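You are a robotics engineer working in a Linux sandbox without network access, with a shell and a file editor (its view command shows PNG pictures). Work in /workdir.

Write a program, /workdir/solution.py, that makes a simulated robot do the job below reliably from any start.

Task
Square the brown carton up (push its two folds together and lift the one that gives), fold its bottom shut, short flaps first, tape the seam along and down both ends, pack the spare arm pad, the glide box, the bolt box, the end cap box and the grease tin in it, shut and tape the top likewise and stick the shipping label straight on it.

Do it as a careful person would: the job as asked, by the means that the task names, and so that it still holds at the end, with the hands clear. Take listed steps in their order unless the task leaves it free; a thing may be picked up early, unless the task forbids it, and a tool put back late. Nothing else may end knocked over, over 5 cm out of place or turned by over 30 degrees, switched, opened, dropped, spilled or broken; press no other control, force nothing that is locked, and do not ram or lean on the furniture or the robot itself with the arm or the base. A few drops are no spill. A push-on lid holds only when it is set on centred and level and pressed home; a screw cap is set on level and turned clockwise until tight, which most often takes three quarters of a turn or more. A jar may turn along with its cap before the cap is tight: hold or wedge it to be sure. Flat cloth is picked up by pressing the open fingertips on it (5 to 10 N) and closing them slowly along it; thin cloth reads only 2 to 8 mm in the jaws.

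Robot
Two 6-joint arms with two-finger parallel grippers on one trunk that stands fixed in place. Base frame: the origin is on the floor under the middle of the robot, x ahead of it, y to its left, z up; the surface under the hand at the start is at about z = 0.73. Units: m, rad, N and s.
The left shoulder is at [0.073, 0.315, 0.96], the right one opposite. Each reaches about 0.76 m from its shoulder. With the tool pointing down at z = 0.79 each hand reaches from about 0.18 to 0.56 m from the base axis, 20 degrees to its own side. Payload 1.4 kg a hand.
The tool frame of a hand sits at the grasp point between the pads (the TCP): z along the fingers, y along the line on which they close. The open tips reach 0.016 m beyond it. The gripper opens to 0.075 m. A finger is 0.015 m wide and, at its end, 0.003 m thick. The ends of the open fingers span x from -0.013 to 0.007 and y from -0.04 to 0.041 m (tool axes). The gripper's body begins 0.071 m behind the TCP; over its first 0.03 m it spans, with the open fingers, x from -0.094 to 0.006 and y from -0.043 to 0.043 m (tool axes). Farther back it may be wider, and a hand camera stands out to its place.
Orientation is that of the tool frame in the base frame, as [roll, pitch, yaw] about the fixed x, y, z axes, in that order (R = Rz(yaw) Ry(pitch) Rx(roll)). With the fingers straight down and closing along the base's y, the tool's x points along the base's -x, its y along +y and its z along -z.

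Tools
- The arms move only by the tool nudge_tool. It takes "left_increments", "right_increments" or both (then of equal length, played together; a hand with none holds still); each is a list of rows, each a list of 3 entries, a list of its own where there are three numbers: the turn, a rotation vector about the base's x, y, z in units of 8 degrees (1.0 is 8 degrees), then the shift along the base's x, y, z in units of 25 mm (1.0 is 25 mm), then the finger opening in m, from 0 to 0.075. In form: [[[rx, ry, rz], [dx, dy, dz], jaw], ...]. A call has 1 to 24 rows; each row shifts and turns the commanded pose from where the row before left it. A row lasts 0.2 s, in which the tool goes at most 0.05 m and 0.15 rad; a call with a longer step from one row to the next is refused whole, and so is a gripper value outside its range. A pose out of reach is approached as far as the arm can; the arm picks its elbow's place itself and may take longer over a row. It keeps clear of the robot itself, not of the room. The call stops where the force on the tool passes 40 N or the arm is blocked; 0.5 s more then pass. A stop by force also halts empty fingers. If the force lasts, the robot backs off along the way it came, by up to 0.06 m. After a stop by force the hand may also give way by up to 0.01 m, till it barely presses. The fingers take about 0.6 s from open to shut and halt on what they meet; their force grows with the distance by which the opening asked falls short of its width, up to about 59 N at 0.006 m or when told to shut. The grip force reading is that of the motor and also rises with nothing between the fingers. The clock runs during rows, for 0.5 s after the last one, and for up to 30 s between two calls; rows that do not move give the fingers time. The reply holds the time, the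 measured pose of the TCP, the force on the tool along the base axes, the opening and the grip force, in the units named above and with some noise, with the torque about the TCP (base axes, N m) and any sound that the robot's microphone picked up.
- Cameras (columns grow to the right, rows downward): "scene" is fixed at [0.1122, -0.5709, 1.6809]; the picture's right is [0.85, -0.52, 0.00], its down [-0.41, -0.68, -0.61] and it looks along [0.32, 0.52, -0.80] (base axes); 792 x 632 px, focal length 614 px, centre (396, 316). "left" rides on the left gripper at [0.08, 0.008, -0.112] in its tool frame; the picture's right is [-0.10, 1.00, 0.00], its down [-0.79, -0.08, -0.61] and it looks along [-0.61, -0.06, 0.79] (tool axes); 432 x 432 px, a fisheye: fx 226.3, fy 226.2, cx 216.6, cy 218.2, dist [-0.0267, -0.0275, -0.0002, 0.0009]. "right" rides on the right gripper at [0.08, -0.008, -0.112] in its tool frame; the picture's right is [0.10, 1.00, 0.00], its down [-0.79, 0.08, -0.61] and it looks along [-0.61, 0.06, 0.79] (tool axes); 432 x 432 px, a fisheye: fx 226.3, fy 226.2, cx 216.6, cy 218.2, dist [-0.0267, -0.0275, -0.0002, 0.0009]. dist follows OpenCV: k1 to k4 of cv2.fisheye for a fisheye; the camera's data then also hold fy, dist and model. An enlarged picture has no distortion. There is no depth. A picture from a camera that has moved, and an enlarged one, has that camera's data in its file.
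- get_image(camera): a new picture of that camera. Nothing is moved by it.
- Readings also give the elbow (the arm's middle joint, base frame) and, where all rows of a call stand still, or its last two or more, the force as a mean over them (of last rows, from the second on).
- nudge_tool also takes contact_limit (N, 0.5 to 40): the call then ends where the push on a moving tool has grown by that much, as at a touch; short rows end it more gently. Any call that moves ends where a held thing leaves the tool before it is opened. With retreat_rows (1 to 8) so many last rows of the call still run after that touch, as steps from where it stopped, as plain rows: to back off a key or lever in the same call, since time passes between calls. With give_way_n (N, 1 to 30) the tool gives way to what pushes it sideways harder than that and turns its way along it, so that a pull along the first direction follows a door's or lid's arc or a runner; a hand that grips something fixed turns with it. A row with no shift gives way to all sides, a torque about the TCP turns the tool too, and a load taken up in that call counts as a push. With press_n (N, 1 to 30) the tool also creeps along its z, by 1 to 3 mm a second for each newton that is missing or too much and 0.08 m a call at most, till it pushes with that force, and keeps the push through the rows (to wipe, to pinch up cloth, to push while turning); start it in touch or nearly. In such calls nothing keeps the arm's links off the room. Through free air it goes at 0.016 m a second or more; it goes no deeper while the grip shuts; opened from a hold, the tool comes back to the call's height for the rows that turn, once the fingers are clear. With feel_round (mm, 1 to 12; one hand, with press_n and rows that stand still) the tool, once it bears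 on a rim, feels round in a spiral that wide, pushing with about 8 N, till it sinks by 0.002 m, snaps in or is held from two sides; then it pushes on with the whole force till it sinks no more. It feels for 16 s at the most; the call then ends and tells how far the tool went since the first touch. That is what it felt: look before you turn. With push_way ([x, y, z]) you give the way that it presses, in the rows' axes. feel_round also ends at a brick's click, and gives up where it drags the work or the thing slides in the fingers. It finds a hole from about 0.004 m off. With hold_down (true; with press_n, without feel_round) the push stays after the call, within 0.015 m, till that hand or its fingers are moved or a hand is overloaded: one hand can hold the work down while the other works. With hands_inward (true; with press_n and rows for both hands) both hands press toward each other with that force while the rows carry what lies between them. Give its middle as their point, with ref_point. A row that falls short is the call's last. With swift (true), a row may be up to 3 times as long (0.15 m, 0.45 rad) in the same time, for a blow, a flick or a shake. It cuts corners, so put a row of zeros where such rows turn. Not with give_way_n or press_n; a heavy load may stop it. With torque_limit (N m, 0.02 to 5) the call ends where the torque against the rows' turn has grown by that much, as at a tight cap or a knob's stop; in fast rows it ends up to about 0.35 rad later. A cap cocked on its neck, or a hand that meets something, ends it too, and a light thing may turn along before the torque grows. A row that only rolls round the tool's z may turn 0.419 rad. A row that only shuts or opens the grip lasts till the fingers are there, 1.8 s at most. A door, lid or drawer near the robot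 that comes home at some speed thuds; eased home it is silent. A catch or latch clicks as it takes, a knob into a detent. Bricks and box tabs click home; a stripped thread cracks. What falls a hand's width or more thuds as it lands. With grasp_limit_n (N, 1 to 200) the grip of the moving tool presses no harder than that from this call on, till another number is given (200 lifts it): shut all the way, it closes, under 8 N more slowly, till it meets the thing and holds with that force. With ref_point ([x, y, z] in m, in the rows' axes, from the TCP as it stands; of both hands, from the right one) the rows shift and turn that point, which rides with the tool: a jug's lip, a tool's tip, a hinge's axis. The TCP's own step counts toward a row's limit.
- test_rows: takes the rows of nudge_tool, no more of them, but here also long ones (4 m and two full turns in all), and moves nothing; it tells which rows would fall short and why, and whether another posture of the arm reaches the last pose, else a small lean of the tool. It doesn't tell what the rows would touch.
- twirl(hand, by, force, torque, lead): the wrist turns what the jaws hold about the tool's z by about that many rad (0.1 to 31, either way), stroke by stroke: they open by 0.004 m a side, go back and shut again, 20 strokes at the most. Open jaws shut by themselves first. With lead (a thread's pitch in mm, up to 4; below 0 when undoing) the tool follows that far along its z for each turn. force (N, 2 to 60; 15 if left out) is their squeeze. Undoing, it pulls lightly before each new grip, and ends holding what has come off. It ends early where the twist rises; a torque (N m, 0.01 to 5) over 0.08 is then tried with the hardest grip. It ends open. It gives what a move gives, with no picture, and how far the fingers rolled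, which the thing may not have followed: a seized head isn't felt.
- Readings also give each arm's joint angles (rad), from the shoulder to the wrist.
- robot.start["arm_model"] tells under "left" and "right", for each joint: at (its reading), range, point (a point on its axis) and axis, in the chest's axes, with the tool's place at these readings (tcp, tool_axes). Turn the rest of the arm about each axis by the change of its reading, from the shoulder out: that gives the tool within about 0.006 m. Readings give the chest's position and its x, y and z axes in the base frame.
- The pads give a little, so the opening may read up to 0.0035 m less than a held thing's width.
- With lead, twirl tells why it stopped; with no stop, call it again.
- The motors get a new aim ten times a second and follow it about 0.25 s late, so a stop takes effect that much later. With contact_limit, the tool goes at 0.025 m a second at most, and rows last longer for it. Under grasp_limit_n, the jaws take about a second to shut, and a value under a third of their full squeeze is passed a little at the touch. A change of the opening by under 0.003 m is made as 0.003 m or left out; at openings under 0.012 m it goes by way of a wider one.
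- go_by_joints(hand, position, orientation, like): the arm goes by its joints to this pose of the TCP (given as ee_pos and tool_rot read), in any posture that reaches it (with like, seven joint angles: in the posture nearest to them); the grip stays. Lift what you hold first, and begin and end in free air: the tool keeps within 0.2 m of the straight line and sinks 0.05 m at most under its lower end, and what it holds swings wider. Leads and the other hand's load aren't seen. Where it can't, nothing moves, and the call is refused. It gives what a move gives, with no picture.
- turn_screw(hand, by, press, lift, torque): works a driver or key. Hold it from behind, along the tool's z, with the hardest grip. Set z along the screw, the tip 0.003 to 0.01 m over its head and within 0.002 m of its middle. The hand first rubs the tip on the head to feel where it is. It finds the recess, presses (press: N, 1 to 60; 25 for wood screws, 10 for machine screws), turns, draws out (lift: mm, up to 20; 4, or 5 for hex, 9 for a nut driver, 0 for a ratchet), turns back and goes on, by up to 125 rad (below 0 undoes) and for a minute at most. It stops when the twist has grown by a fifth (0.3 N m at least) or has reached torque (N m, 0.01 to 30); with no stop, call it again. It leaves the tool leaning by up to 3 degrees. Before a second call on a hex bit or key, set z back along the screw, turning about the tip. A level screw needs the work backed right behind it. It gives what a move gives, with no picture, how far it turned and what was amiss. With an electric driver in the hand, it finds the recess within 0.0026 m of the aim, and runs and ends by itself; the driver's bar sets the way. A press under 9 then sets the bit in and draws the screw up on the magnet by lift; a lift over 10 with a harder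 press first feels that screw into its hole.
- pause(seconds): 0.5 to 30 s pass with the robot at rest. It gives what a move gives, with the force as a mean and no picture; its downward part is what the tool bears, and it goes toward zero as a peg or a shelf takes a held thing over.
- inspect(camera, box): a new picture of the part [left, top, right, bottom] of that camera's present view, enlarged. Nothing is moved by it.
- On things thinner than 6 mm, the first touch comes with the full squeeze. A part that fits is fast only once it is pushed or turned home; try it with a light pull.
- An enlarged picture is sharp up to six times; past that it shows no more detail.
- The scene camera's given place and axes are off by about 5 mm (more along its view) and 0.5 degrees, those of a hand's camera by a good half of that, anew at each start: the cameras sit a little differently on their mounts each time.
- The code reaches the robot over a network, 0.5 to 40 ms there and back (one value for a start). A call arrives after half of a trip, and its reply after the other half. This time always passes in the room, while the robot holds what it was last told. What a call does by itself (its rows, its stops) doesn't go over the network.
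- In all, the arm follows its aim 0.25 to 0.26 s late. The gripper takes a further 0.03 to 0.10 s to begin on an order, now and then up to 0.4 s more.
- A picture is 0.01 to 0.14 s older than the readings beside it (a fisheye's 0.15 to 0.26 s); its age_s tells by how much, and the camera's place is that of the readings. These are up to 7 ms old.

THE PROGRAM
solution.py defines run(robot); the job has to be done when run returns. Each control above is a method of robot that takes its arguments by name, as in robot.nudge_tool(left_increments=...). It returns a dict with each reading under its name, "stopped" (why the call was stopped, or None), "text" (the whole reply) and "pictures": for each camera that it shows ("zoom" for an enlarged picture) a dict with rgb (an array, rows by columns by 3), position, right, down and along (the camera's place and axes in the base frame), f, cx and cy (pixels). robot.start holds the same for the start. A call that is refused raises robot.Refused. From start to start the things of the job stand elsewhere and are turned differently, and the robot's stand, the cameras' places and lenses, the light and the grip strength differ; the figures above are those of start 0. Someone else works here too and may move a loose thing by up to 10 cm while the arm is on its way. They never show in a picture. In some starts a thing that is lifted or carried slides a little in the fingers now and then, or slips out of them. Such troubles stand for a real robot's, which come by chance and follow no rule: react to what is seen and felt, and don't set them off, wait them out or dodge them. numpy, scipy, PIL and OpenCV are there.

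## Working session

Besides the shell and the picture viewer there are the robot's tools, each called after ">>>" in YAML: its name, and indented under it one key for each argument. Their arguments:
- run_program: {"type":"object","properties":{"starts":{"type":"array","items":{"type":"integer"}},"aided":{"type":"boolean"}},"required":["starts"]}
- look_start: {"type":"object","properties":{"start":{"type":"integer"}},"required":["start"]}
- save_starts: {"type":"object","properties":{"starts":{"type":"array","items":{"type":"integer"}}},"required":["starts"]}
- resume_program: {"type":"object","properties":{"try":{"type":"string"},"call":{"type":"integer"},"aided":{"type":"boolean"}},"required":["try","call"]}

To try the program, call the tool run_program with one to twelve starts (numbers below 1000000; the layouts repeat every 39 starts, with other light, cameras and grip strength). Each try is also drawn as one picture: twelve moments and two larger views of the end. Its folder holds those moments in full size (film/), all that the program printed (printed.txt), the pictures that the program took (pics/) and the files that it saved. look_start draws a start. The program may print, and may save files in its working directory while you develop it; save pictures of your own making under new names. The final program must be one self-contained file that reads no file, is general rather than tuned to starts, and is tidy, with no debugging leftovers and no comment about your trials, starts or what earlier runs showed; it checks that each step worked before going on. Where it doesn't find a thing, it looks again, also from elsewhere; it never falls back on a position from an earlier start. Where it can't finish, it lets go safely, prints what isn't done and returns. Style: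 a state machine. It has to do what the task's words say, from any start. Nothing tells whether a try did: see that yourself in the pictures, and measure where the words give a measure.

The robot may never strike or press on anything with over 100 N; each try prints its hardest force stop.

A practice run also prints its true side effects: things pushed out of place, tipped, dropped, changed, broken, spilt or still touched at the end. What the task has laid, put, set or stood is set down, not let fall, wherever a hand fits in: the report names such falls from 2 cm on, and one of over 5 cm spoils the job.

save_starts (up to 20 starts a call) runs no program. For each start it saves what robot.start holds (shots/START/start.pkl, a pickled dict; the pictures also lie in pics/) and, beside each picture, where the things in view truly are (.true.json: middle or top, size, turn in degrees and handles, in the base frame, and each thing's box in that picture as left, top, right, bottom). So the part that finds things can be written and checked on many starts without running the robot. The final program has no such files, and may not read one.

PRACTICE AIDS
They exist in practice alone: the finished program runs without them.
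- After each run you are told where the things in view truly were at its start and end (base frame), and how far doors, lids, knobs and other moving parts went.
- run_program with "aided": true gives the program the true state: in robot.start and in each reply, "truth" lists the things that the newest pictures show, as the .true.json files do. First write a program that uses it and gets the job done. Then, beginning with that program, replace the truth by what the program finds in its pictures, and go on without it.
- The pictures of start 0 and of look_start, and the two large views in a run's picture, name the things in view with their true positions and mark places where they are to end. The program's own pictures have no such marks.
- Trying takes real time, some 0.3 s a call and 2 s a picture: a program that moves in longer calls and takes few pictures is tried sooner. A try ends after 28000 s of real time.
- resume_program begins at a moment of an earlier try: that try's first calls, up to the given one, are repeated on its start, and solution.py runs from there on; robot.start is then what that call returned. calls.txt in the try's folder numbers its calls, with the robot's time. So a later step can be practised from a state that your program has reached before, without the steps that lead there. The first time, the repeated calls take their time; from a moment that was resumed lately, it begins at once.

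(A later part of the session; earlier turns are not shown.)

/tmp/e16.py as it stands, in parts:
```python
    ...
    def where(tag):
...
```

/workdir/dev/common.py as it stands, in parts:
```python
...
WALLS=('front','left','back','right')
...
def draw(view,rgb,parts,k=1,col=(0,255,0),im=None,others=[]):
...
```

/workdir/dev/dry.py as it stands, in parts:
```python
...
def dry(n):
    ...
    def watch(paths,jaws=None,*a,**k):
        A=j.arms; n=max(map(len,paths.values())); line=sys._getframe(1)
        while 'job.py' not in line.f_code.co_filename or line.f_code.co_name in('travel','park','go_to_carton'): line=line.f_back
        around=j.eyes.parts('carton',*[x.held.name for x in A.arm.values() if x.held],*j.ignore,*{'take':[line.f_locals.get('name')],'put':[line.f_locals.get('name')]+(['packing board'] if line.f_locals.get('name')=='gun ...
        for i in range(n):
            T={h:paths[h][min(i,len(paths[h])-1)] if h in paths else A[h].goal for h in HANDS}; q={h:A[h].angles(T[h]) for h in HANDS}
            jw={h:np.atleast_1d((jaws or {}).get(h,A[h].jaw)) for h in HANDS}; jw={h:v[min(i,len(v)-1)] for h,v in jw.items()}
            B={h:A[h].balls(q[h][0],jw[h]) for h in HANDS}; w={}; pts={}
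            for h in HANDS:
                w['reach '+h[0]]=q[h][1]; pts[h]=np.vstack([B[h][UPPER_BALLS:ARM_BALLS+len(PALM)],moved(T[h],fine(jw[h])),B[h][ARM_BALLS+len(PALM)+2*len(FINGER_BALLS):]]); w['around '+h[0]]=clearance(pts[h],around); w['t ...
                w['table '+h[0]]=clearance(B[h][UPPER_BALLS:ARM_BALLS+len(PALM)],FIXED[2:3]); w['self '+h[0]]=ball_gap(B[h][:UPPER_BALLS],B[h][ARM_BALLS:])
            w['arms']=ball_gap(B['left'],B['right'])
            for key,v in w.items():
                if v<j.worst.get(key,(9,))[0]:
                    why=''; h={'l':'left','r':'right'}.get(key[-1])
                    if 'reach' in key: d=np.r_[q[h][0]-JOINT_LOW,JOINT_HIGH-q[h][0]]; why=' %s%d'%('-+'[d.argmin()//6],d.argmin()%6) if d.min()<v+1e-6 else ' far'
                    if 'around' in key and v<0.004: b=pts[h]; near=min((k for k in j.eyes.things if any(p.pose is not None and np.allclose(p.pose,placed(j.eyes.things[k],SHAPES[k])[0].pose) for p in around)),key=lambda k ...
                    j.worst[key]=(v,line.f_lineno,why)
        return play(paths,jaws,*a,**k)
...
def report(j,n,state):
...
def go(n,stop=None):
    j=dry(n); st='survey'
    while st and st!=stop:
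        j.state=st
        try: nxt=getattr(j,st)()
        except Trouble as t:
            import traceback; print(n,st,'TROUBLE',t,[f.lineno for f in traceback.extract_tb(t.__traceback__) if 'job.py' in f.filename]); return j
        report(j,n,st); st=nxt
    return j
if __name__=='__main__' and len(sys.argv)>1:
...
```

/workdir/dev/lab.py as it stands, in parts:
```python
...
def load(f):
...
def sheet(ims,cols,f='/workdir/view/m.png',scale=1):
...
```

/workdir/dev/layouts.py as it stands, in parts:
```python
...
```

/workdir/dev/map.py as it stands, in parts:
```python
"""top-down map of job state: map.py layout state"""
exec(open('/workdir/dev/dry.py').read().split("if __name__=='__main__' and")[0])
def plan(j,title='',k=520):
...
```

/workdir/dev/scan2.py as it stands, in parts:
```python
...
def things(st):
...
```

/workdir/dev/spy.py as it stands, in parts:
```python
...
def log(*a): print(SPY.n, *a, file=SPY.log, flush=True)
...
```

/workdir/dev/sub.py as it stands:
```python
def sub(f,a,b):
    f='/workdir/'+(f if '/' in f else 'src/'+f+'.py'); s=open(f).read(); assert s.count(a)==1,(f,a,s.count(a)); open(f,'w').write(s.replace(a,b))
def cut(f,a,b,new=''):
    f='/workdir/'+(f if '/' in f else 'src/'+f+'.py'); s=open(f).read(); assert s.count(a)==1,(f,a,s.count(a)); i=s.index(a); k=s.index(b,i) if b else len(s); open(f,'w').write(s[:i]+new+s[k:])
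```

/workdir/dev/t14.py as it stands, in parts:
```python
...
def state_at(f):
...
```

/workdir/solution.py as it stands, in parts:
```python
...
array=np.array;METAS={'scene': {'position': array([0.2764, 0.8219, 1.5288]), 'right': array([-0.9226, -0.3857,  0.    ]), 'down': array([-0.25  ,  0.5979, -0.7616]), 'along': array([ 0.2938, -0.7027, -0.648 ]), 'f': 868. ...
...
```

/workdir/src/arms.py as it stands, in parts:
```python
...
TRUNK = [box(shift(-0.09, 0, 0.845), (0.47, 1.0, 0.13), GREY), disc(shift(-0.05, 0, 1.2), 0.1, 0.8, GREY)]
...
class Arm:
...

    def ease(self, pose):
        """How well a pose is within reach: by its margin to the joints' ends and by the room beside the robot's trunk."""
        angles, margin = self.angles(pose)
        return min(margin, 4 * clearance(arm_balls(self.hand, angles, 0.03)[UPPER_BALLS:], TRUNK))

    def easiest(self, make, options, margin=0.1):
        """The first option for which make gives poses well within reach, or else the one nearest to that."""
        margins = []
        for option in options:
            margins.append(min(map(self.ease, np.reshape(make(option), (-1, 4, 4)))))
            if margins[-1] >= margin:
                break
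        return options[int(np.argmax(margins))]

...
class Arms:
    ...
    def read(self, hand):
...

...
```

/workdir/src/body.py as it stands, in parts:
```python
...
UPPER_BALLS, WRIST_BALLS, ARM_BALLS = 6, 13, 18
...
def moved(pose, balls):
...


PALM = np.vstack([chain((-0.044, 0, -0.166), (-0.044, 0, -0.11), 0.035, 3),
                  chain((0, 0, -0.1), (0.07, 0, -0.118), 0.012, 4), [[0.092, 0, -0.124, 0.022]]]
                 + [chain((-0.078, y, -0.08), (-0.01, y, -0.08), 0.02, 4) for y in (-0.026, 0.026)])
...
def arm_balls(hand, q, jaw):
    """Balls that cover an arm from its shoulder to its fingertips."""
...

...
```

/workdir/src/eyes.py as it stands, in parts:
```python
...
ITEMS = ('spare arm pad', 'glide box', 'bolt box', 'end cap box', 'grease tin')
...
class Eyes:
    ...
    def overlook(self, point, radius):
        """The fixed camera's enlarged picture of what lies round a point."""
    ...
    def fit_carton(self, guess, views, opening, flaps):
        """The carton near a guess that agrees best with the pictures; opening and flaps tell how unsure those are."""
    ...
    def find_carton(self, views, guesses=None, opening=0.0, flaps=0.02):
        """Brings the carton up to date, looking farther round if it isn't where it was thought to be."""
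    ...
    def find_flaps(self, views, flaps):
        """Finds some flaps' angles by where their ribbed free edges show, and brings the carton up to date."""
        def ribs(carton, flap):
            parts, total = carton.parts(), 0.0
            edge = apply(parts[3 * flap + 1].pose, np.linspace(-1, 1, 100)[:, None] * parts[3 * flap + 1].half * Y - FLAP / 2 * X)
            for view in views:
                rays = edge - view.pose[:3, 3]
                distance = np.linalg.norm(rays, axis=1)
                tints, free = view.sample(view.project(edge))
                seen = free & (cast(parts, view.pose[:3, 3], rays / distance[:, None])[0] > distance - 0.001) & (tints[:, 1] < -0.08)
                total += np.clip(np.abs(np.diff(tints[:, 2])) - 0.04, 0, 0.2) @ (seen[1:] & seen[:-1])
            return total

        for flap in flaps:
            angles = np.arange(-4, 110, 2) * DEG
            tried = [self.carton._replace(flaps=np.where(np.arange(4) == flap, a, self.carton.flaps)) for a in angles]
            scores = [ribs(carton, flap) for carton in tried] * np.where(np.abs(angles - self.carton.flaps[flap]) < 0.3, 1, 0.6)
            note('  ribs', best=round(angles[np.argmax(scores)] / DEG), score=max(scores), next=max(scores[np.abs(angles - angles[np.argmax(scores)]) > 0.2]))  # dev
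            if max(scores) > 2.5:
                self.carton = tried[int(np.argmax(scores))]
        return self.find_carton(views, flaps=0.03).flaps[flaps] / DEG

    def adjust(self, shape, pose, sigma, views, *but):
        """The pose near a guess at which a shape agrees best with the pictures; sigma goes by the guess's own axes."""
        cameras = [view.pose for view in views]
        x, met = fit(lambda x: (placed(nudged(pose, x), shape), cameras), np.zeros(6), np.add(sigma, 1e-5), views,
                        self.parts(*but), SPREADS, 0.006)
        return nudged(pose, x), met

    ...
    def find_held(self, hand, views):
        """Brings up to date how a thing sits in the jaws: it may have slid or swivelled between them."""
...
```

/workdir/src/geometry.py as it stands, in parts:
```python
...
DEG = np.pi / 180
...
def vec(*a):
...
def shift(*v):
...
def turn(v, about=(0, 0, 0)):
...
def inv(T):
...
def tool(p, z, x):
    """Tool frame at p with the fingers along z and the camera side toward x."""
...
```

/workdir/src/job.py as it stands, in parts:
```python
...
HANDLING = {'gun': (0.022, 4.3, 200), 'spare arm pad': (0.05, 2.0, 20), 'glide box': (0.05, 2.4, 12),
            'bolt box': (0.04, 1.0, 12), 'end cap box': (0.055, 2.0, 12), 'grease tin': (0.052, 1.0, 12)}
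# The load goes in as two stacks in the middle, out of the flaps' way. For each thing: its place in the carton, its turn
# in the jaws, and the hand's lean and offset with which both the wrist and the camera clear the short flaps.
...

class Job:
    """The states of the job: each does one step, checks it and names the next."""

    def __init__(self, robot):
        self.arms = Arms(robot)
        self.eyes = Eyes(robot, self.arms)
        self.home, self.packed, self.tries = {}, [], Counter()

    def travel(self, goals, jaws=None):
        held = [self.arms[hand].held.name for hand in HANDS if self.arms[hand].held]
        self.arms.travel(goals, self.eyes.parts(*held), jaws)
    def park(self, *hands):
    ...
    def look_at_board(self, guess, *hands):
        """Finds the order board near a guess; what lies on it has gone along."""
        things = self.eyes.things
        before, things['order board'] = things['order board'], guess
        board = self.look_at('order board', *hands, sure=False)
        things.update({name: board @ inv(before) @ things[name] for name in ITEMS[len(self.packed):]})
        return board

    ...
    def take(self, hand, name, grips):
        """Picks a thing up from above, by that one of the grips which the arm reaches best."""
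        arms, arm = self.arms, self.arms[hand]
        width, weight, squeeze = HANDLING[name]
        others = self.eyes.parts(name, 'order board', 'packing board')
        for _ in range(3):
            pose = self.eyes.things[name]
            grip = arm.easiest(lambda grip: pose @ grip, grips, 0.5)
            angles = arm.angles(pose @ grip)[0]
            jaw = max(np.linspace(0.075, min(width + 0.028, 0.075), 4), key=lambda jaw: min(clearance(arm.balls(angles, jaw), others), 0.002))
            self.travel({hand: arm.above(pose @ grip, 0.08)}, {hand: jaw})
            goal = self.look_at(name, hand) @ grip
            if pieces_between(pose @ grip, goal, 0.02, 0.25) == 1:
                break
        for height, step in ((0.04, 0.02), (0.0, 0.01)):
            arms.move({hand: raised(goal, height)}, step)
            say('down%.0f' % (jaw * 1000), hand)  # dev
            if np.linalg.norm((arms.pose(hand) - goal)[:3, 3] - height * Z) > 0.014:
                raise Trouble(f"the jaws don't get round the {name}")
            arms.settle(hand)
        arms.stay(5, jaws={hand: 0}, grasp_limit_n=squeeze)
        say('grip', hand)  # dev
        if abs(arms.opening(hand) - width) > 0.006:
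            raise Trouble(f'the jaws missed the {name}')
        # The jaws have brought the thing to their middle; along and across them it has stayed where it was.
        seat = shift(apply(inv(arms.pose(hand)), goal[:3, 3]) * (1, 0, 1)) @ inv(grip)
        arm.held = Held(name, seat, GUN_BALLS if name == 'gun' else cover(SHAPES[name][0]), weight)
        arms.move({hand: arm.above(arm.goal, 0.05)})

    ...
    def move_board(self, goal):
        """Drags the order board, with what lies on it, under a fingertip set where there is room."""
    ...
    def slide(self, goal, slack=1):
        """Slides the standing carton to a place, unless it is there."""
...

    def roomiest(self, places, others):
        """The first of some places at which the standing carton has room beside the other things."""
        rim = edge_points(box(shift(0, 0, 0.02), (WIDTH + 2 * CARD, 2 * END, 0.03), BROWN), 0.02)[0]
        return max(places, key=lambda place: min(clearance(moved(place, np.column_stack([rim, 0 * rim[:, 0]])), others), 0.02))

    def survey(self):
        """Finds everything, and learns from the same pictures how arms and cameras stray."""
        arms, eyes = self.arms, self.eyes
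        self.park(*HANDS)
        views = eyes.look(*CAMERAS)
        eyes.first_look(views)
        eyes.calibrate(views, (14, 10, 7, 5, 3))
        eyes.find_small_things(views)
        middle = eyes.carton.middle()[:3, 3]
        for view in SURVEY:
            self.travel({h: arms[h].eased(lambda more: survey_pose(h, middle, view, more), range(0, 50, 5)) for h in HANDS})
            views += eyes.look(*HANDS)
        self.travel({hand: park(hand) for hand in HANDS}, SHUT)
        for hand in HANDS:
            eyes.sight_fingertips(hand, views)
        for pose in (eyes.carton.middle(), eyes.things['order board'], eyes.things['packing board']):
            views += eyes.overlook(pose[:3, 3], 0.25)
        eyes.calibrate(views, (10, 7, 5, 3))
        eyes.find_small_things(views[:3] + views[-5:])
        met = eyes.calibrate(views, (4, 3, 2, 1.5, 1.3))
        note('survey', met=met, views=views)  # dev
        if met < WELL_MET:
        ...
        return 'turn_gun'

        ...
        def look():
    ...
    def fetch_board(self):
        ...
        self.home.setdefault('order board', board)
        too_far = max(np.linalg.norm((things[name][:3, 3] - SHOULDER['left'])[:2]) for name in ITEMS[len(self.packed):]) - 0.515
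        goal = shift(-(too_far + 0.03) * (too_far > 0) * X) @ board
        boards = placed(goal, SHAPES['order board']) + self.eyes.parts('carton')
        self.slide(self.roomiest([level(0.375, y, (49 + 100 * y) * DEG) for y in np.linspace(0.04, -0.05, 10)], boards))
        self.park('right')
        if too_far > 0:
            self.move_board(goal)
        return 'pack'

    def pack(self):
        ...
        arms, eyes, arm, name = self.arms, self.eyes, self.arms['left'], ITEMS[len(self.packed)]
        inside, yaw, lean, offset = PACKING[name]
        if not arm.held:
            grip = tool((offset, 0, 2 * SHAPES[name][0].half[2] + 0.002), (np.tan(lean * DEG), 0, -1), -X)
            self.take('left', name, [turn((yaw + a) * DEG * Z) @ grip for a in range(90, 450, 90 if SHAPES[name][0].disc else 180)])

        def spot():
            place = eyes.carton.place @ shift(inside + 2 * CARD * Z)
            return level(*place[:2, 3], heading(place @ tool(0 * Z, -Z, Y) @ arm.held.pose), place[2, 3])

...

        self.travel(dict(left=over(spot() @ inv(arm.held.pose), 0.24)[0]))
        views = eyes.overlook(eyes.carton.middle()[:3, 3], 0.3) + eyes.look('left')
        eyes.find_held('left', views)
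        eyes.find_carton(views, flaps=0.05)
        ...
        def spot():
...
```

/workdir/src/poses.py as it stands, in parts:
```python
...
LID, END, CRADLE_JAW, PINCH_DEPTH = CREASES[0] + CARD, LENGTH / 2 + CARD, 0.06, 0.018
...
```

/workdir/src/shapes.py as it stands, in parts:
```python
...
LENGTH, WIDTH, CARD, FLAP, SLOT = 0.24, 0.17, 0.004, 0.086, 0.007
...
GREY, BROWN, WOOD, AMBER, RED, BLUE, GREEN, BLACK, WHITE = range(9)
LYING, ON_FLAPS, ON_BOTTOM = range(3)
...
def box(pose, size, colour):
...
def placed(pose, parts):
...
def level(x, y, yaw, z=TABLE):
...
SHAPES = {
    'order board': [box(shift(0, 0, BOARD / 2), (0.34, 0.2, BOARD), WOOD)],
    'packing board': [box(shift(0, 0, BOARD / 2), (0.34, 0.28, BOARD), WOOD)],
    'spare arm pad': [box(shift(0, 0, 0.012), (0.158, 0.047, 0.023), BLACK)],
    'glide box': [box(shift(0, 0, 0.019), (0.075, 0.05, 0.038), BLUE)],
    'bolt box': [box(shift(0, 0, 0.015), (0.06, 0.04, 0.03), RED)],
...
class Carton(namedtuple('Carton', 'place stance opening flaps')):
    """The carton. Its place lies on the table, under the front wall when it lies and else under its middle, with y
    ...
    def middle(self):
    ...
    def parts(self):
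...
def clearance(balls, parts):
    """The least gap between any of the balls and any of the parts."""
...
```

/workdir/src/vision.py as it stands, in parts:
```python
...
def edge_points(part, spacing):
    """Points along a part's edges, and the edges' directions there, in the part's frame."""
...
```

```bash
cd /workdir && python3 - <<'E'
exec(open('/workdir/dev/sub.py').read())
cut('job',"# The load goes in as two","\n\nclass Job:","""# The load goes in as two stacks in the middle, out of the flaps' way. For each thing: its place in the carton, and
# the hand's lean and offset on it with which both the wrist and the camera clear the short flaps.
PACKING = {'spare arm pad': ((0.034, -0.02, 0.0), 14, 0.006), 'glide box': ((-0.034, -0.007, 0.0), 7, 0.01),
           'bolt box': ((0.034, -0.003, 0.024), 0, 0.006), 'end cap box': ((-0.034, -0.002, 0.038), 0, 0.004),
           'grease tin': ((0.034, -0.002, 0.054), 0, 0.002)}


def packing_grips(name):
    \"\"\"The ways to hold a thing across its width.\"\"\"
    (body,), (_, lean, offset) = SHAPES[name], PACKING[name]
    grip = tool((offset, 0, 2 * body.half[2] + 0.002), (np.tan(lean * DEG), 0, -1), -X)
    return [turn(a * DEG * Z) @ grip for a in range(0, 360, 45 if body.disc else 180)]
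""")
sub('job',"'end cap box': (0.055, 2.0, 12)","'end cap box': (0.04, 2.0, 12)")
cut('job',"        inside, yaw, lean, offset = PACKING[name]","\n        def spot():","""        if not arm.held:
            self.take('left', name, packing_grips(name))
""")
sub('job',"shift(inside + 2 * CARD * Z)","shift(PACKING[name][0] + 2 * CARD * Z)")
sub('job',"""        views = eyes.overlook(eyes.carton.middle()[:3, 3], 0.3) + eyes.look('left')
        eyes.find_held('left', views)""","""        views = eyes.look('left')
        eyes.find_held('left', views)""")
sub('job',"grip = arm.easiest(lambda grip: pose @ grip, grips, 0.5)","grip = max(grips, key=lambda grip: arm.ease(pose @ grip, others))")
cut('arms',"    def ease(self, pose):","    def easiest",'''    def ease(self, pose, others=()):
        """How well a pose is within reach: by its margin to the joints' ends and by the room for all but the fingers."""
        angles, margin = self.angles(pose)
        return min(margin, 4 * clearance(arm_balls(self.hand, angles, 0)[UPPER_BALLS:ARM_BALLS + len(PALM)], [*TRUNK, *others]))

''')
cut('job',"    def roomiest(","    def survey(")
cut('job',"        boards = placed(goal, SHAPES['order board'])","        self.park('right')","""        grips = [[goal @ inv(board) @ things[name] @ grip for grip in packing_grips(name)] for name in ITEMS[len(self.packed):]]
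        around = placed(goal, SHAPES['order board']) + self.eyes.parts('carton')
        rim = np.pad(edge_points(box(shift(0, 0, 0.02), (WIDTH + 2 * CARD, 2 * END, 0.03), BROWN), 0.02)[0], ((0, 0), (0, 1)))

        def room(place):
            carton = self.eyes.carton._replace(place=place).parts()
            return min(0.08, 4 * clearance(moved(place, rim), around), *(max(left.ease(way, carton) for way in ways) for ways in grips))

        self.slide(max((level(0.375, y, (49 + 100 * y) * DEG) for y in np.linspace(0.04, -0.05, 10)), key=room))
""")
sub('job',"""        things = self.eyes.things
        board = self.look_at_board(things""","""        left, things = self.arms['left'], self.eyes.things
        board = self.look_at_board(things""")
sub('job',"goal = shift(-(too_far + 0.03)","goal = shift(-(too_far + 0.02)")
sub('dev/dry.py',"            w['arms']=","            if j.state=='pack' and not A['left'].held and line.f_code.co_name=='take': w['carton l']=clearance(pts['left'],j.eyes.carton.parts())-0.01\n            w['arms']=")
sub('dev/dry.py',"        report(j,n,st); st=nxt","        report(j,n,st); st=nxt\n        if j.state=='fetch_board' and os.environ.get('V'): print(n,'fetch_board',j.eyes.carton.place[:2,3],j.eyes.things['order board'][:2,3])")
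E
V=1 dev/dd 2>&1 | grep -E "board|pack |TROUBLE|rror" | grep -v "squeeze\|square_up" | cut -c1-220
```

```text
0 fetch_board [0.375 0.04 ] [0.424 0.376]
0 pack reach l -0.354@112 far
1 fetch_board [0.375 0.04 ] [0.429 0.338]
1 pack reach l -0.338@112 far
2 fetch_board [0.375 0.01 ] [0.46  0.291]
2 pack carton l 0.003@112
3 fetch_board [0.375 0.04 ] [0.459 0.335]
4 fetch_board [0.375 0.04 ] [0.46  0.302]
4 pack carton l -0.002@112
5 fetch_board [0.375 0.04 ] [0.436 0.318]
5 pack reach l -0.370@112 far
6 fetch_board [0.375 0.04 ] [0.444 0.444]
7 fetch_board [0.375 0.   ] [0.415 0.27 ]
7 pack carton l 0.002@107
7 pack carton l 0.001@112
8 fetch_board [0.375 0.   ] [0.46  0.282]
8 pack carton l 0.002@112
9 fetch_board [0.375 0.04 ] [0.451 0.4  ]
10 fetch_board [0.375 0.   ] [0.458 0.248]
10 pack carton l -0.002@112
11 fetch_board [ 0.375 -0.02 ] [0.47  0.242]
11 pack carton l -0.006@112
12 fetch_board [ 0.375 -0.02 ] [0.429 0.242]
12 pack carton l 0.001@107
12 pack carton l -0.002@112
13 fetch_board [0.375 0.04 ] [0.436 0.287]
13 pack carton l 0.003@107
13 pack reach l -0.247@112 far
14 fetch_board [0.375 0.04 ] [0.426 0.354]
14 pack reach l -0.338@112 far
15 fetch_board [0.375 0.04 ] [0.439 0.469]
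16 fetch_board [0.375 0.03 ] [0.46  0.276]
16 pack carton l -0.007@107
17 fetch_board [0.375 0.04 ] [0.454 0.378]
18 fetch_board [0.375 0.02 ] [0.462 0.277]
18 pack carton l 0.004@107
18 pack carton l -0.004@112
19 fetch_board [0.375 0.04 ] [0.444 0.447]
```

```bash
cd /workdir && python3 - <<'E'
exec(open('/workdir/dev/sub.py').read())
cut('job',"        too_far = max(","        return 'pack'\n","""        grips = [[things[name] @ grip for grip in packing_grips(name)] for name in ITEMS[len(self.packed):]]
        rim = np.pad(edge_points(box(shift(0, 0, 0.02), (WIDTH + 2 * CARD, 2 * END, 0.03), BROWN), 0.02)[0], ((0, 0), (0, 1)))

        def ease(pull, others=()):
            return min(0.13, *(max(left.ease(shift(-pull * X) @ grip, others) for grip in ways) for ways in grips))

        def room(place):
            around = placed(shift(-pull * X) @ board, SHAPES['order board']) + self.eyes.parts('carton')
            return min(4 * clearance(moved(place, rim), around) + 0.05, ease(pull, self.eyes.carton._replace(place=place).parts()))

        pull = max(np.arange(0, 0.25, 0.01), key=ease)
        pull += 0.012 * (pull > 0)
        self.slide(max((level(0.375, y, (49 + 100 * y) * DEG) for y in np.linspace(0.04, -0.05, 10)), key=room))
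        self.park('right')
        if pull:
            self.move_board(shift(-pull * X) @ board)
""")
E
V=1 dev/dd 2>&1 | grep -E "board|pack |TROUBLE|rror" | grep -v "squeeze\|square_up" | cut -c1-220 | tr '\n' ';'
```

```text
0 fetch_board [0.375 0.04 ] [0.383 0.376];1 fetch_board [0.375 0.04 ] [0.398 0.338];2 fetch_board [0.375 0.01 ] [0.476 0.291];3 fetch_board [0.375 0.04 ] [0.468 0.335];4 fetch_board [0.375 0.04 ] [0.474 0.302];5 fetch_board [0.375 0.04 ] [0.403 0.318];6 fetch_board [0.375 0.04 ] [0.454 0.444];7 fetch_board [ 0.375 -0.01 ] [0.415 0.27 ];7 pack carton l 0.002@107;8 fetch_board [0.375 0.   ] [0.476 0.282];9 fetch_board [0.375 0.04 ] [0.457 0.4  ];10 fetch_board [0.375 0.   ] [0.475 0.248];10 pack carton l 0.000@107;11 fetch_board [ 0.375 -0.03 ] [0.47  0.242];11 pack carton l 0.000@107;12 fetch_board [ 0.375 -0.03 ] [0.429 0.242];12 pack carton l 0.002@107;13 fetch_board [0.375 0.01 ] [0.405 0.287];14 fetch_board [0.375 0.04 ] [0.391 0.354];15 fetch_board [0.375 0.04 ] [0.449 0.469];16 fetch_board [0.375 0.02 ] [0.471 0.276];16 pack carton l 0.002@107;17 fetch_board [0.375 0.04 ] [0.47  0.378];18 fetch_board [0.375 0.01 ] [0.462 0.277];18 pack carton l 0.000@107;19 fetch_board [0.375 0.04 ] [0.465 0.447];
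```

```bash
cd /workdir && sed -i "s/'end cap box': ((-0.034, -0.002, 0.038), 0, 0.004)/'end cap box': ((-0.034, -0.002, 0.038), 7, 0.011)/" src/job.py && python3 dev/build.py resume=073_start2:fetch_board RETRIES=1 && cat > dev/g <<'E'
#!/bin/bash
# g RUN [from-regex] [width]: compact log
awk "/${2:-.}/{f=1} f" /workdir/runs/$1*/log.txt | grep -vE "${X:-roll |ribs|haul|down[0-9]|grip [lr]}" | sed -E 's/ tilt -?[01] open (89|90)\.[0-9] bot (9[0-9]|\?)\/(9[0-9]|\?)\/(9[0-9]|\?)\/(9[0-9]|\?)//; s/ a\[-?0.00 -?0.00 -?1.00\]//; s/ open 90 / /; s/ top -?[0-2]\/-?[0-2]\/-?[0-2]\/-?[0-2]//' | cut -c1-${3:-170}
E
chmod +x dev/g
```

```text
resume 073_start2 call 321
```

>>> resume_program:
  try: "073_start2"
  call: 321
  aided: true

```text
start 2: the program ran to its end; ended at 853 s after 243 calls; force stops 0; side effects: none; picture: runs/076_start2/film.png
truly, at the start (base frame, m): brown carton middle [0.418, 0.022, 0.732], turned -82.0 degrees; spare arm pad middle [0.763, 0.298, 0.754], turned -86.0 degrees; brown carton inside top [0.374, 0.016, 0.818], turned -82.0 degrees; glide box middle [0.551, 0.322, 0.761], turned -86.0 degrees; bolt box middle [0.645, 0.334, 0.757], turned -86.0 degrees; end cap box middle [0.558, 0.227, 0.759], turned 4.0 degrees; grease tin middle [0.662, 0.24, 0.757], turned -86.0 degrees; shipping label middle [0.533, -0.491, 0.817], turned -86.0 degrees; brown carton back bottom flap middle [0.347, -0.159, 0.742], turned to 0.0 degrees (shut 90.0, open 0.0); brown carton back wall middle [0.44, -0.146, 0.742], turned to 178.0 degrees (shut 90.0, open 0.0); brown carton front bottom flap middle [0.325, 0.01, 0.732], turned to 0.0 degrees (shut 90.0, open 0.0); brown carton left bottom flap middle [0.324, 0.045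, 0.739], turned to 0.0 degrees (shut 90.0, open 0.0); teal work t-shirt middle [0.477, 0.622, 0.774], its own corners (two of the hem, then the upper outer ends) [[0.383, 0.614, 0.734], [0.488, 0.642, 0.732], [0.397, 0.494, 0.742], [0.408, 0.682, 0.731]], the middle of its top edge [0.588, 0.59, 0.734], 12% lying open; brown carton left wall middle [0.413, 0.057, 0.739], turned to 2.0 degrees (shut 90.0, open 0.0); brown carton back top flap middle [0.533, -0.134, 0.742], turned to 0.0 degrees (shut 90.0, open 0.0); brown carton front top flap middle [0.511, 0.035, 0.732], turned to 0.0 degrees (shut 90.0, open 0.0)
truly, at the end (base frame, m): brown carton middle [0.403, -0.121, 0.782], turned 139.0 degrees; spare arm pad middle [0.496, -0.045, 0.749], turned -41.0 degrees; glide box middle [0.441, -0.081, 0.754], turned -41.0 degrees; bolt box middle [0.477, -0.03, 0.776], turned 140.0 degrees; end cap box middle [0.436, -0.081, 0.79], turned -40.0 degrees; grease tin middle [0.478, -0.027, 0.806], turned -86.0 degrees; shipping label middle [0.533, -0.491, 0.817], turned -86.0 degrees; red tape gun middle [0.378, -0.468, 0.771], turned 45.0 degrees; packing board middle [0.513, -0.422, 0.736], turned -86.0 degrees; label feeder middle [0.559, -0.489, 0.779], turned -86.0 degrees; brown carton front top flap middle [0.402, -0.122, 0.876], turned to -1.4 degrees (shut 90.0, open 0.0); teal work t-shirt middle [0.477, 0.622, 0.774], its own corners (two of the hem, then the upper outer ends) [[0.383, 0.614, 0.734], [0.488, 0.642, 0.732], [0.397, 0.494, 0.742], [0.408, 0.682, 0.731]], the middle of its top edge [0.588, 0.59, 0.734], 12% lying open; brown carton left top flap middle [0.519, -0.107, 0.832], turned to 86.0 degrees (shut 90.0, open 0.0); brown carton left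 wall middle [0.551, -0.135, 0.782], turned to 89.6 degrees (shut 90.0, open 0.0); brown carton front bottom flap middle [0.431, -0.088, 0.732], turned to 90.0 degrees (shut 90.0, open 0.0)
truly, parts that move: brown carton back bottom flap turns from 90 (shut) to 0 (open) degrees: 0 at the start, 0 to 90.4 on the way, 90 at the end; brown carton back wall turns from 90 (shut) to 0 (open) degrees: 178 at the start, 90.4 to 178 on the way, 90.4 at the end; brown carton front bottom flap turns from 90 (shut) to 0 (open) degrees: 0 at the start, 0 to 90.4 on the way, 90 at the end; brown carton left bottom flap turns from 90 (shut) to 0 (open) degrees: 0 at the start, 0 to 92.8 on the way, 89.7 at the end; brown carton left wall turns from 90 (shut) to 0 (open) degrees: 2 at the start, 2 to 89.6 on the way, 89.6 at the end; brown carton back top flap turns from 90 (shut) to 0 (open) degrees: 0 at the start, -3.7 to 0.5 on the way, -1.3 at the end; brown carton front top flap turns from 90 (shut) to 0 (open) degrees: 0 at the start, -2 to 1.1 on the way, -1.4 at the end; brown carton left top flap turns from 90 (shut) to 0 (open) degrees: -0 at the start, -0 to 141.2 on the way, 86 at the end
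fold_short: a short flap springs up too far
fold_short: a short flap springs up too far
```

```bash
cd /workdir; dev/g 076
```

```text
322 find met [0.81 0.88] order board at 0.669 0.292 0.729 4 err 1.9 1.8 -0.6 mm 0.2 deg
326 carton met [0.56] at 0.411 -0.051 43 flaps 3/0/-0/-0 err [1.9 2.5 0.6] -0.2
340 carton met [0.64] at 0.379 0.010 52 flaps 3/1/-0/-2 err [1.7 2.6 0.7] 0.2
344 find met [0.70 0.70] order board at 0.666 0.294 0.733 4 err -0.6 3.7 2.8 mm 0.2 deg
357 find met [0.30 0.57] order board at 0.463 0.289 0.729 3 err -2.9 2.4 -0.5 mm -0.2 deg
357 == pack t=496
360 find met [0.67] spare arm pad at 0.561 0.292 0.742 -87 err 0.2 0.8 -0.2 mm -0.2 deg
370 held met [0.58] moved [ 2.9 -0.4 1.1] turned [0. 1.2 0. ] spare arm pad at 0.412 0.027 0.943 -38 err 3.5 2.3 0.7 mm -0.5 deg
370 carton met [0.74] at 0.380 0.004 52 flaps 3/1/-3/-3 err [ 2.6 -3.8 0.8] -0.2
377    set l dp [ 0 -1 5] F [ 0.8 -0.3 -2.4] jaw 49.8
380 find met [0.50] spare arm pad at 0.415 0.017 0.738 -38 err 2.2 -0.1 -1.3 mm 0.3 deg
381 == pack t=532
384 find met [0.59] glide box at 0.351 0.323 0.742 -87 err 2.2 1.7 -0.5 mm -0.1 deg
393 held met [0.73] moved [ 1. -0.1 -0.2] turned [ 0.1 -0.1 0.1] glide box at 0.360 -0.028 0.934 -39 err 5.4 0.5 3.1 mm 0.5 deg
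393 carton met [0.59] at 0.378 0.010 53 flaps 2/1/-2/-2 err [0.5 1.9 0.9] 0.3
401    set l dp [1 1 5] F [ 0.2 -0.6 -2.3] jaw 49.0
404 find met [0.72] glide box at 0.360 -0.021 0.738 -38 err 2.0 2.5 1.8 mm 0.5 deg
405 == pack t=569
408 find met [0.50] bolt box at 0.447 0.335 0.741 -87 err 3.3 4.3 -0.7 mm -0.5 deg
416 held met [0.64] moved [ 0.1 -0.2 0.3] turned [-0. -0.6 -0.1] bolt box at 0.401 0.034 0.939 143 err 5.4 0.4 2.6 mm -0.4 deg
416 carton met [0.47] at 0.371 0.004 52 flaps -1/1/-2/-1 err [-2.9 1. 0.9] 0.4
424    set l dp [-2 -1 5] F [ 0.4 0.1 -1.8] jaw 39.5
427 find met [0.30 0.30] bolt box at 0.391 0.029 0.762 142 err -0.2 0.9 1.0 mm 0.1 deg
428 == pack t=609
431 find met [0.49] end cap box at 0.357 0.227 0.742 2 err 2.7 3.1 0.1 mm 0.0 deg
441 held met [0.84] moved [ 0.1 -0.7 -0.4] turned [ 0. 0. -0.2] end cap box at 0.351 -0.027 0.941 -38 err 6.8 1.6 2.6 mm 0.0 deg
441 carton met [0.52] at 0.377 0.007 52 flaps -2/0/-2/-2 err [2.6 3.9 0.9] 0.6
449    set l dp [-1 -2 5] F [ 0.4 0.2 -1.5] jaw 39.1
452 find met [0.31 0.41] end cap box at 0.353 -0.020 0.779 -38 err 1.7 4.3 5.1 mm -0.1 deg
453 == pack t=645
456 find met [0.73] grease tin at 0.459 0.239 0.742 3 err 0.3 2.3 -0.4 mm 89.8 deg
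466 held met [0.71] moved [-1.4 -0.6 1. ] turned [ 0.1 -0.5 -0. ] grease tin at 0.401 0.027 0.938 8 err 7.9 1.3 0.5 mm -89.0 deg
466 carton met [0.49] at 0.376 0.006 52 flaps -2/1/-1/-1 err [1.4 3.3 0.9] 0.3
474    set l dp [-1 1 2] F [ 0.2 -0.2 -1. ] jaw 50.5
477 find met [0.36 0.39] grease tin at 0.395 0.036 0.793 7 err 2.8 4.0 2.4 mm 90.0 deg
478 == return_board t=682
479 find met [0.79 0.79] order board at 0.465 0.290 0.731 3 err -0.4 3.2 0.8 mm -0.2 deg
482 find met [0.61 0.62] order board at 0.466 0.292 0.730 3 err -0.2 5.1 0.5 mm -0.2 deg
495 find met [0.34 0.73] order board at 0.667 0.294 0.733 4 err -0.5 4.5 3.2 mm -0.1 deg
499 carton met [0.58] at 0.375 0.008 51 flaps -1/1/-4/-1 err [0.5 5.1 0.7] -0.4
514 carton met [0.49] at 0.458 -0.053 49 flaps -0/2/-3/-1 err [1.7 2.5 0.6] -0.5
514 == fold_short t=721
518 carton met [0.58] at 0.457 -0.052 49 open 91 flaps 0/2/-3/-1 err [-0. 3. 0.7] -0.2
523    bend 134 146 T[0.457 -0.056 0.783] b-131 top -2/140/-2/136 F [-2 2 -3] [ 2 -1 -2]
525    bend 149 148 T[0.457 -0.056 0.783] b-131 top -2/141/-2/153 F [-1 2 -2] [ 2 -1 -2]
527    held T[0.457 -0.056 0.782] b-131 top -2/141/-2/153 F [-2 2 -2] [ 2 -1 -3]
532 carton met [0.57] at 0.459 -0.053 49 flaps 0/90/0/87 err [2.5 2.5 0.8] 0.2 top -2/86/-1/94
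532 carton met [0.48] at 0.459 -0.053 49 flaps 0/30/1/87 err [2.6 2.3 0.8] 0.2 top -2/86/-1/94
533    TROUBLE fold_short a short flap springs up too far T[0.457 -0.056 0.782] b-131 top -2/86/-1/94 F [ 0 0 -1] [0 0 0]
541 carton met [0.58] at 0.457 -0.054 49 flaps -0/30/-0/87 err [0.8 1.7 0.8] 0.2 top -2/86/-1/94
546    bend 149 146 T[0.457 -0.056 0.782] b-131 top -2/141/-1/152 F [-2 2 0] [ 1 -2 -1]
548    bend 152 145 T[0.457 -0.056 0.782] b-131 top -2/141/-1/155 F [-2 2 0] [ 3 -2 1]
550    bend 152 147 T[0.457 -0.056 0.782] b-131 top -2/141/-1/155 F [-2 2 0] [ 3 -3 -2]
552    bend 152 147 T[0.457 -0.056 0.782] b-131 top -2/141/-1/155 F [-2 2 0] [ 3 -3 -3]
554    held T[0.457 -0.056 0.782] b-131 top -2/141/-1/155 F [-2 2 0] [ 3 -3 -4]
559 carton met [0.58] at 0.459 -0.054 49 flaps 1/91/-0/87 err [1.8 1.1 0.8] -0.1 top -1/86/-1/95
559 carton met [0.52] at 0.459 -0.055 49 flaps 1/28/-1/87 err [1.6 0.5 0.8] -0.0 top -1/86/-1/95
560    TROUBLE fold_short a short flap springs up too far T[0.457 -0.056 0.782] b-131 top -1/86/-1/95 F [0 0 0] [-1 -1 3]
```

```bash
cd /workdir && for r in runs/*; do [ -f $r/log.txt ] && grep -A3 -E "^[0-9]+ +held T" $r/log.txt | grep -oE "(bot|top) [-0-9?]+/[0-9]{2,3}/-?[0-9]/[0-9]{2,3}" | uniq | head -2 | tr '\n' ' ' | sed "s|^\(.\)|$(basename $r) \1|;s/$/\n/" ; done | grep . ; grep -B3 "TROUBLE fold_short" runs/076*/log.txt | grep ribs; grep ribs runs/076*/log.txt; ls runs/076*/n05*; cat > dev/t24.py <<'E'
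__name__='x'
exec(open('/workdir/dev/t14.py').read())
j,V,st=state_at(sys.argv[1]); c=j.eyes.carton._replace(flaps=np.array(eval(sys.argv[2]))*DEG)
sheet([cv2.resize(draw(v,v.rgb,c.parts()),(560,560)) for v in V],3)
E
python3 dev/t24.py runs/076_start2/n0532_carton.pkl "(0,30,0,90)"
```

```text
066_start19 bot -1/152/0/135 bot -2/93/-1/82 
066_start2 bot 0/143/0/150 bot 0/93/-1/94 
066_start6 bot -2/148/1/130 bot -1/90/-2/79 
068_start19 bot 1/19/-2/120 bot 1/10/-2/72 
071_start19 bot -1/153/0/149 bot -1/94/-1/91 
073_start19 bot -2/153/0/146 bot -1/97/-1/97 
073_start2 bot -2/154/-2/150 bot -2/98/-2/99 
073_start5 bot -2/155/0/152 bot -2/102/-2/102 
076_start2 top -2/141/-2/153 top -2/86/-1/94 
532   ribs best 30 score 4.77 next 3.58
532   ribs best 88 score 10.51 next 2.36
559   ribs best 28 score 4.77 next 3.77
559   ribs best 88 score 12.45 next 2.49
532   ribs best 30 score 4.77 next 3.58
532   ribs best 88 score 10.51 next 2.36
559   ribs best 28 score 4.77 next 3.77
559   ribs best 88 score 12.45 next 2.49
runs/076_start2/n0514_carton.pkl
runs/076_start2/n0518_carton.pkl
runs/076_start2/n0532_carton.pkl
runs/076_start2/n0541_carton.pkl
runs/076_start2/n0559_carton.pkl
```

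View /workdir/view/m.png

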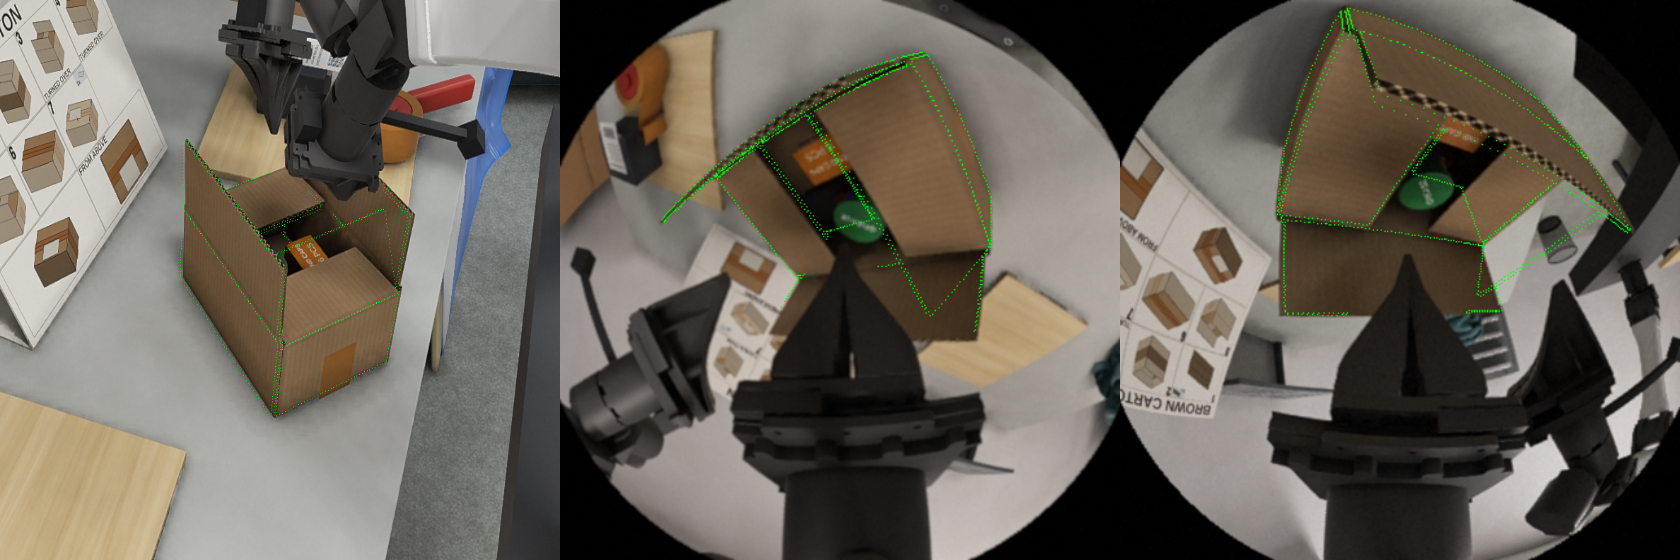

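```bash
cd /workdir && dev/g 073_start2 "== fold_short" | head -16 | cut -c1-150; python3 - <<'E'
exec(open('/workdir/dev/sub.py').read())
cut('eyes',"        for flap in flaps:\n","    def adjust(","""        expected, bar = self.fit_carton(self.carton, views, 0, 0.03)
        carton, angles = expected, np.arange(-4, 110, 2) * DEG
        for flap in flaps:
            tried = [carton._replace(flaps=np.where(np.arange(4) == flap, a, carton.flaps)) for a in angles]
            scores = [ribs(one, flap) for one in tried] * np.where(np.abs(angles - carton.flaps[flap]) < 0.3, 1, 0.6)
            ribbed, met = self.fit_carton(tried[int(np.argmax(scores))], views, 0, 0.03)
            note('  ribs', best=round(angles[np.argmax(scores)] / DEG), score=max(scores), met=met, bar=bar)  # dev
            if max(scores) > 2.5 and met > bar - 0.04:
                carton, bar = ribbed, met
        self.carton = carton
        return carton.flaps[flaps] / DEG

""")
E
cat > dev/t25.py <<'E'
__name__='x'
exec(open('/workdir/dev/t14.py').read())
def note(tag,**k): METS.append('%s %.1f %.2f/%.2f'%(k['best'],k['score'],k['met'],k['bar']) if 'ribs' in tag else '')
for f in sorted(glob.glob('/workdir/runs/0[67][13689]*/n*_carton.pkl'))[int(sys.argv[1])::2]:
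  d=pickle.load(open(f,'rb')); st=d['state']; c=Carton(*st['carton']); e=-1 if c.stance==ON_FLAPS else 1
  T=[round(st['box'][2].get((w,e),-99)) for w in WALLS]
  if c.stance==LYING or max(T[1],T[3])<50 or min(T[0],T[2])>70 or len(d['views'])<3 or st['held']['right'] or '069' in f: continue
  j,V,st=state_at(f); METS=[]; long=c.flaps[0]>0.15 or c.flaps[2]>0.15
  j.eyes.carton=c._replace(flaps=vec(52*long,90,52*long,90)*DEG); j.eyes.find_carton(V,flaps=0.05); METS=[]
  a=j.eyes.find_flaps(V,[0,2] if long else [1,3])
  print(f[14:-11],'LS'[1-long],a.round(),'true',T,' | '.join(METS),flush=True)
E
(OMP_NUM_THREADS=1 python3 dev/t25.py 0 & OMP_NUM_THREADS=1 python3 dev/t25.py 1; wait) 2>&1 | sort
```

```text
160 == fold_short t=210
164 carton met [0.58] at 0.420 -0.050 48 open 88 flaps 2/0/0/-1 err [0.3 5.3 0.7] 0.1 tilt -0 open 89.2 bot 1/-1/0/0
169    bend 137 146 T[0.421 -0.049 0.866] b48 tilt 0 open 87.8 bot -2/138/0/141 F [-2 3 -1] [ 2 -1 -3]
171    bend 152 150 T[0.421 -0.049 0.866] b48 tilt -0 open 87.8 bot -2/154/-2/145 F [-2 2 0] [ 2 -2 -3]
173    held T[0.420 -0.049 0.866] b48 tilt -0 open 87.7 bot -2/154/-2/150 F [-2 3 0] [ 1 -1 -3]
178 carton met [0.48] at 0.421 -0.047 47 flaps 1/90/-1/91 err [1. 1.7 0.9] -0.8 tilt 0 open 87.7 bot -2/98/-2/99
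178 carton met [0.54] at 0.421 -0.047 47 flaps 0/90/-1/100 err [1.3 1.9 0.9] -0.7 tilt 0 open 87.7 bot -2/98/-2/99
178 == fold_long t=264
182 carton met [0.44 0.44] at 0.418 -0.046 47 flaps -1/90/-3/100 err [-1.7 2.6 0.7] -0.6 tilt 0 open 87.7 bot -2/98/-2/99
186    stroke 34 10 tips 30 10 T[0.422 -0.048 0.866] b50 tilt 0 open 87.7 bot 11/98/29/98 F [-4 -4 -3] [3 2 1]
191    stroke 30 50 tips 29 53 T[0.421 -0.050 0.866] b51 tilt 0 open 87.7 bot 51/97/26/96 F [-3 -3 -3] [ 2 2 -3]
194    stroke 50 52 tips 43 56 T[0.415 -0.052 0.866] b51 tilt -0 open 89.8 bot 56/94/35/92 top 4/0/2/-0 F [-3 -5 -5] [ 2 2 -2]
197    stroke 90 90 tips 93 95 T[0.416 -0.050 0.866] b51 F [ 0 -2 -6] [ 1 1 -5]
202 carton met [0.58] at 0.417 -0.049 51 flaps 54/90/55/90 err [0.9 1.6 0.7] -0.2 tilt 0 open 89.8 bot 54/94/54/92
202 carton met [0.59] at 0.417 -0.049 51 flaps 55/89/55/90 err [0.9 1.6 0.7] -0.2 tilt 0 open 89.8 bot 54/94/54/92
202 == tape t=303
                                                                    ~~~~~~~~~~~~~~~~~~^^^^^^^^^^^^^^
    j.eyes.carton=c._replace(flaps=vec(52*long,90,52*long,90)*DEG); j.eyes.find_carton(V,flaps=0.05); METS=[]
    raise Trouble("can't make out the carton")
  File "/workdir/dev/t25.py", line 9, in <module>
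  File "/workdir/src/eyes.py", line 173, in find_carton
066_start19/n0166 S [92. 84.] true [-2, 93, -1, 82] 28 1.2 0.48/0.50 | 84 8.5 0.50/0.50
066_start19/n0170 S [94. 84.] true [-2, 93, -1, 82] -4 0.3 0.43/0.48 | 84 7.6 0.52/0.48
066_start19/n0190 S [ 7. 98.] true [7, 93, 38, 86] 6 3.8 0.27/0.30 | 98 5.8 0.28/0.27
066_start19/n0199 L [ 9. 26.] true [8, 93, 38, 86] 12 6.7 0.53/0.51 | 26 3.9 0.58/0.53
066_start19/n0212 S [90. 96.] true [5, 93, 53, 88] 56 0.6 0.41/0.39 | 96 4.0 0.47/0.39
066_start19/n0216 S [89. 94.] true [5, 93, 53, 88] 0 0.5 0.52/0.56 | 94 3.4 0.56/0.56
066_start19/n0236 S [92. 88.] true [7, 92, 52, 86] -2 3.1 0.34/0.40 | 88 15.3 0.40/0.40
066_start2/n0174 S [91. 94.] true [0, 93, -1, 94] 32 1.2 0.51/0.51 | 94 4.5 0.50/0.51
066_start2/n0178 S [92. 96.] true [0, 93, -1, 94] -4 0.5 0.41/0.52 | 96 3.5 0.51/0.52
066_start2/n0198 S [14. 35.] true [53, 89, 53, 91] 14 3.0 0.31/0.32 | 34 2.8 0.28/0.31
066_start6/n0210 S [89. 78.] true [-1, 90, -2, 79] 50 1.2 0.49/0.51 | 80 10.2 0.52/0.51
066_start6/n0214 S [91. 82.] true [-1, 90, -2, 79] -4 1.0 0.42/0.52 | 82 6.1 0.53/0.52
066_start6/n0234 S [92. 90.] true [2, 90, 42, 86] 0 2.6 0.27/0.32 | 90 7.9 0.33/0.32
066_start6/n0243 L [ 5. 86.] true [2, 90, 42, 86] 6 5.3 0.39/0.35 | 86 4.8 0.39/0.39
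066_start6/n0260 S [90. 90.] true [2, 90, 53, 88] -4 0.1 0.43/0.47 | 58 0.8 0.46/0.47
066_start6/n0264 S [92. 88.] true [2, 90, 53, 88] -2 1.0 0.33/0.40 | 88 3.4 0.41/0.40
066_start6/n0284 S [92. 90.] true [2, 90, 52, 87] 2 1.8 0.32/0.36 | 90 10.2 0.38/0.36
068_start19/n0168 S [92. 75.] true [1, 10, -2, 72] 92 4.2 0.44/0.42 | 74 7.1 0.44/0.44
068_start19/n0172 S [91. 91.] true [1, 11, -1, 72] 8 0.3 0.48/0.48 | 54 0.2 0.44/0.48
071_start19/n0174 S [95. 94.] true [-1, 94, -1, 91] -4 0.3 0.45/0.51 | 94 6.7 0.52/0.51
071_start19/n0302 L [54. 46.] true [54, 93, 45, 90] 54 13.3 0.58/0.58 | 46 3.1 0.57/0.58
073_start19/n0179 S [90. 98.] true [-1, 97, -1, 97] 2 0.5 0.52/0.55 | 98 5.5 0.56/0.55
073_start2/n0182 S [ 4. 90.] true [-2, 98, -2, 99] 4 6.9 0.45/0.45 | -4 1.0 0.44/0.45
073_start5/n0198 S [91. 90.] true [-2, 102, -2, 102] 106 1.5 0.56/0.55 | 104 2.2 0.57/0.55
073_start5/n0222 L [54. 54.] true [54, 95, 54, 93] 54 4.5 0.59/0.58 | 54 9.6 0.59/0.59
076_start2/n0532 S [91. 87.] true [-2, 86, -1, 94] 30 4.7 0.48/0.56 | 88 11.0 0.56/0.56
076_start2/n0559 S [91. 87.] true [-1, 86, -1, 95] 28 4.7 0.51/0.58 | 88 12.9 0.60/0.58
Traceback (most recent call last):
x.Trouble: can't make out the carton
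```

```bash
cd /workdir && python3 dev/build.py resume=076_start2:fold_short RETRIES=1
```

```text
resume 076_start2 call 514
```

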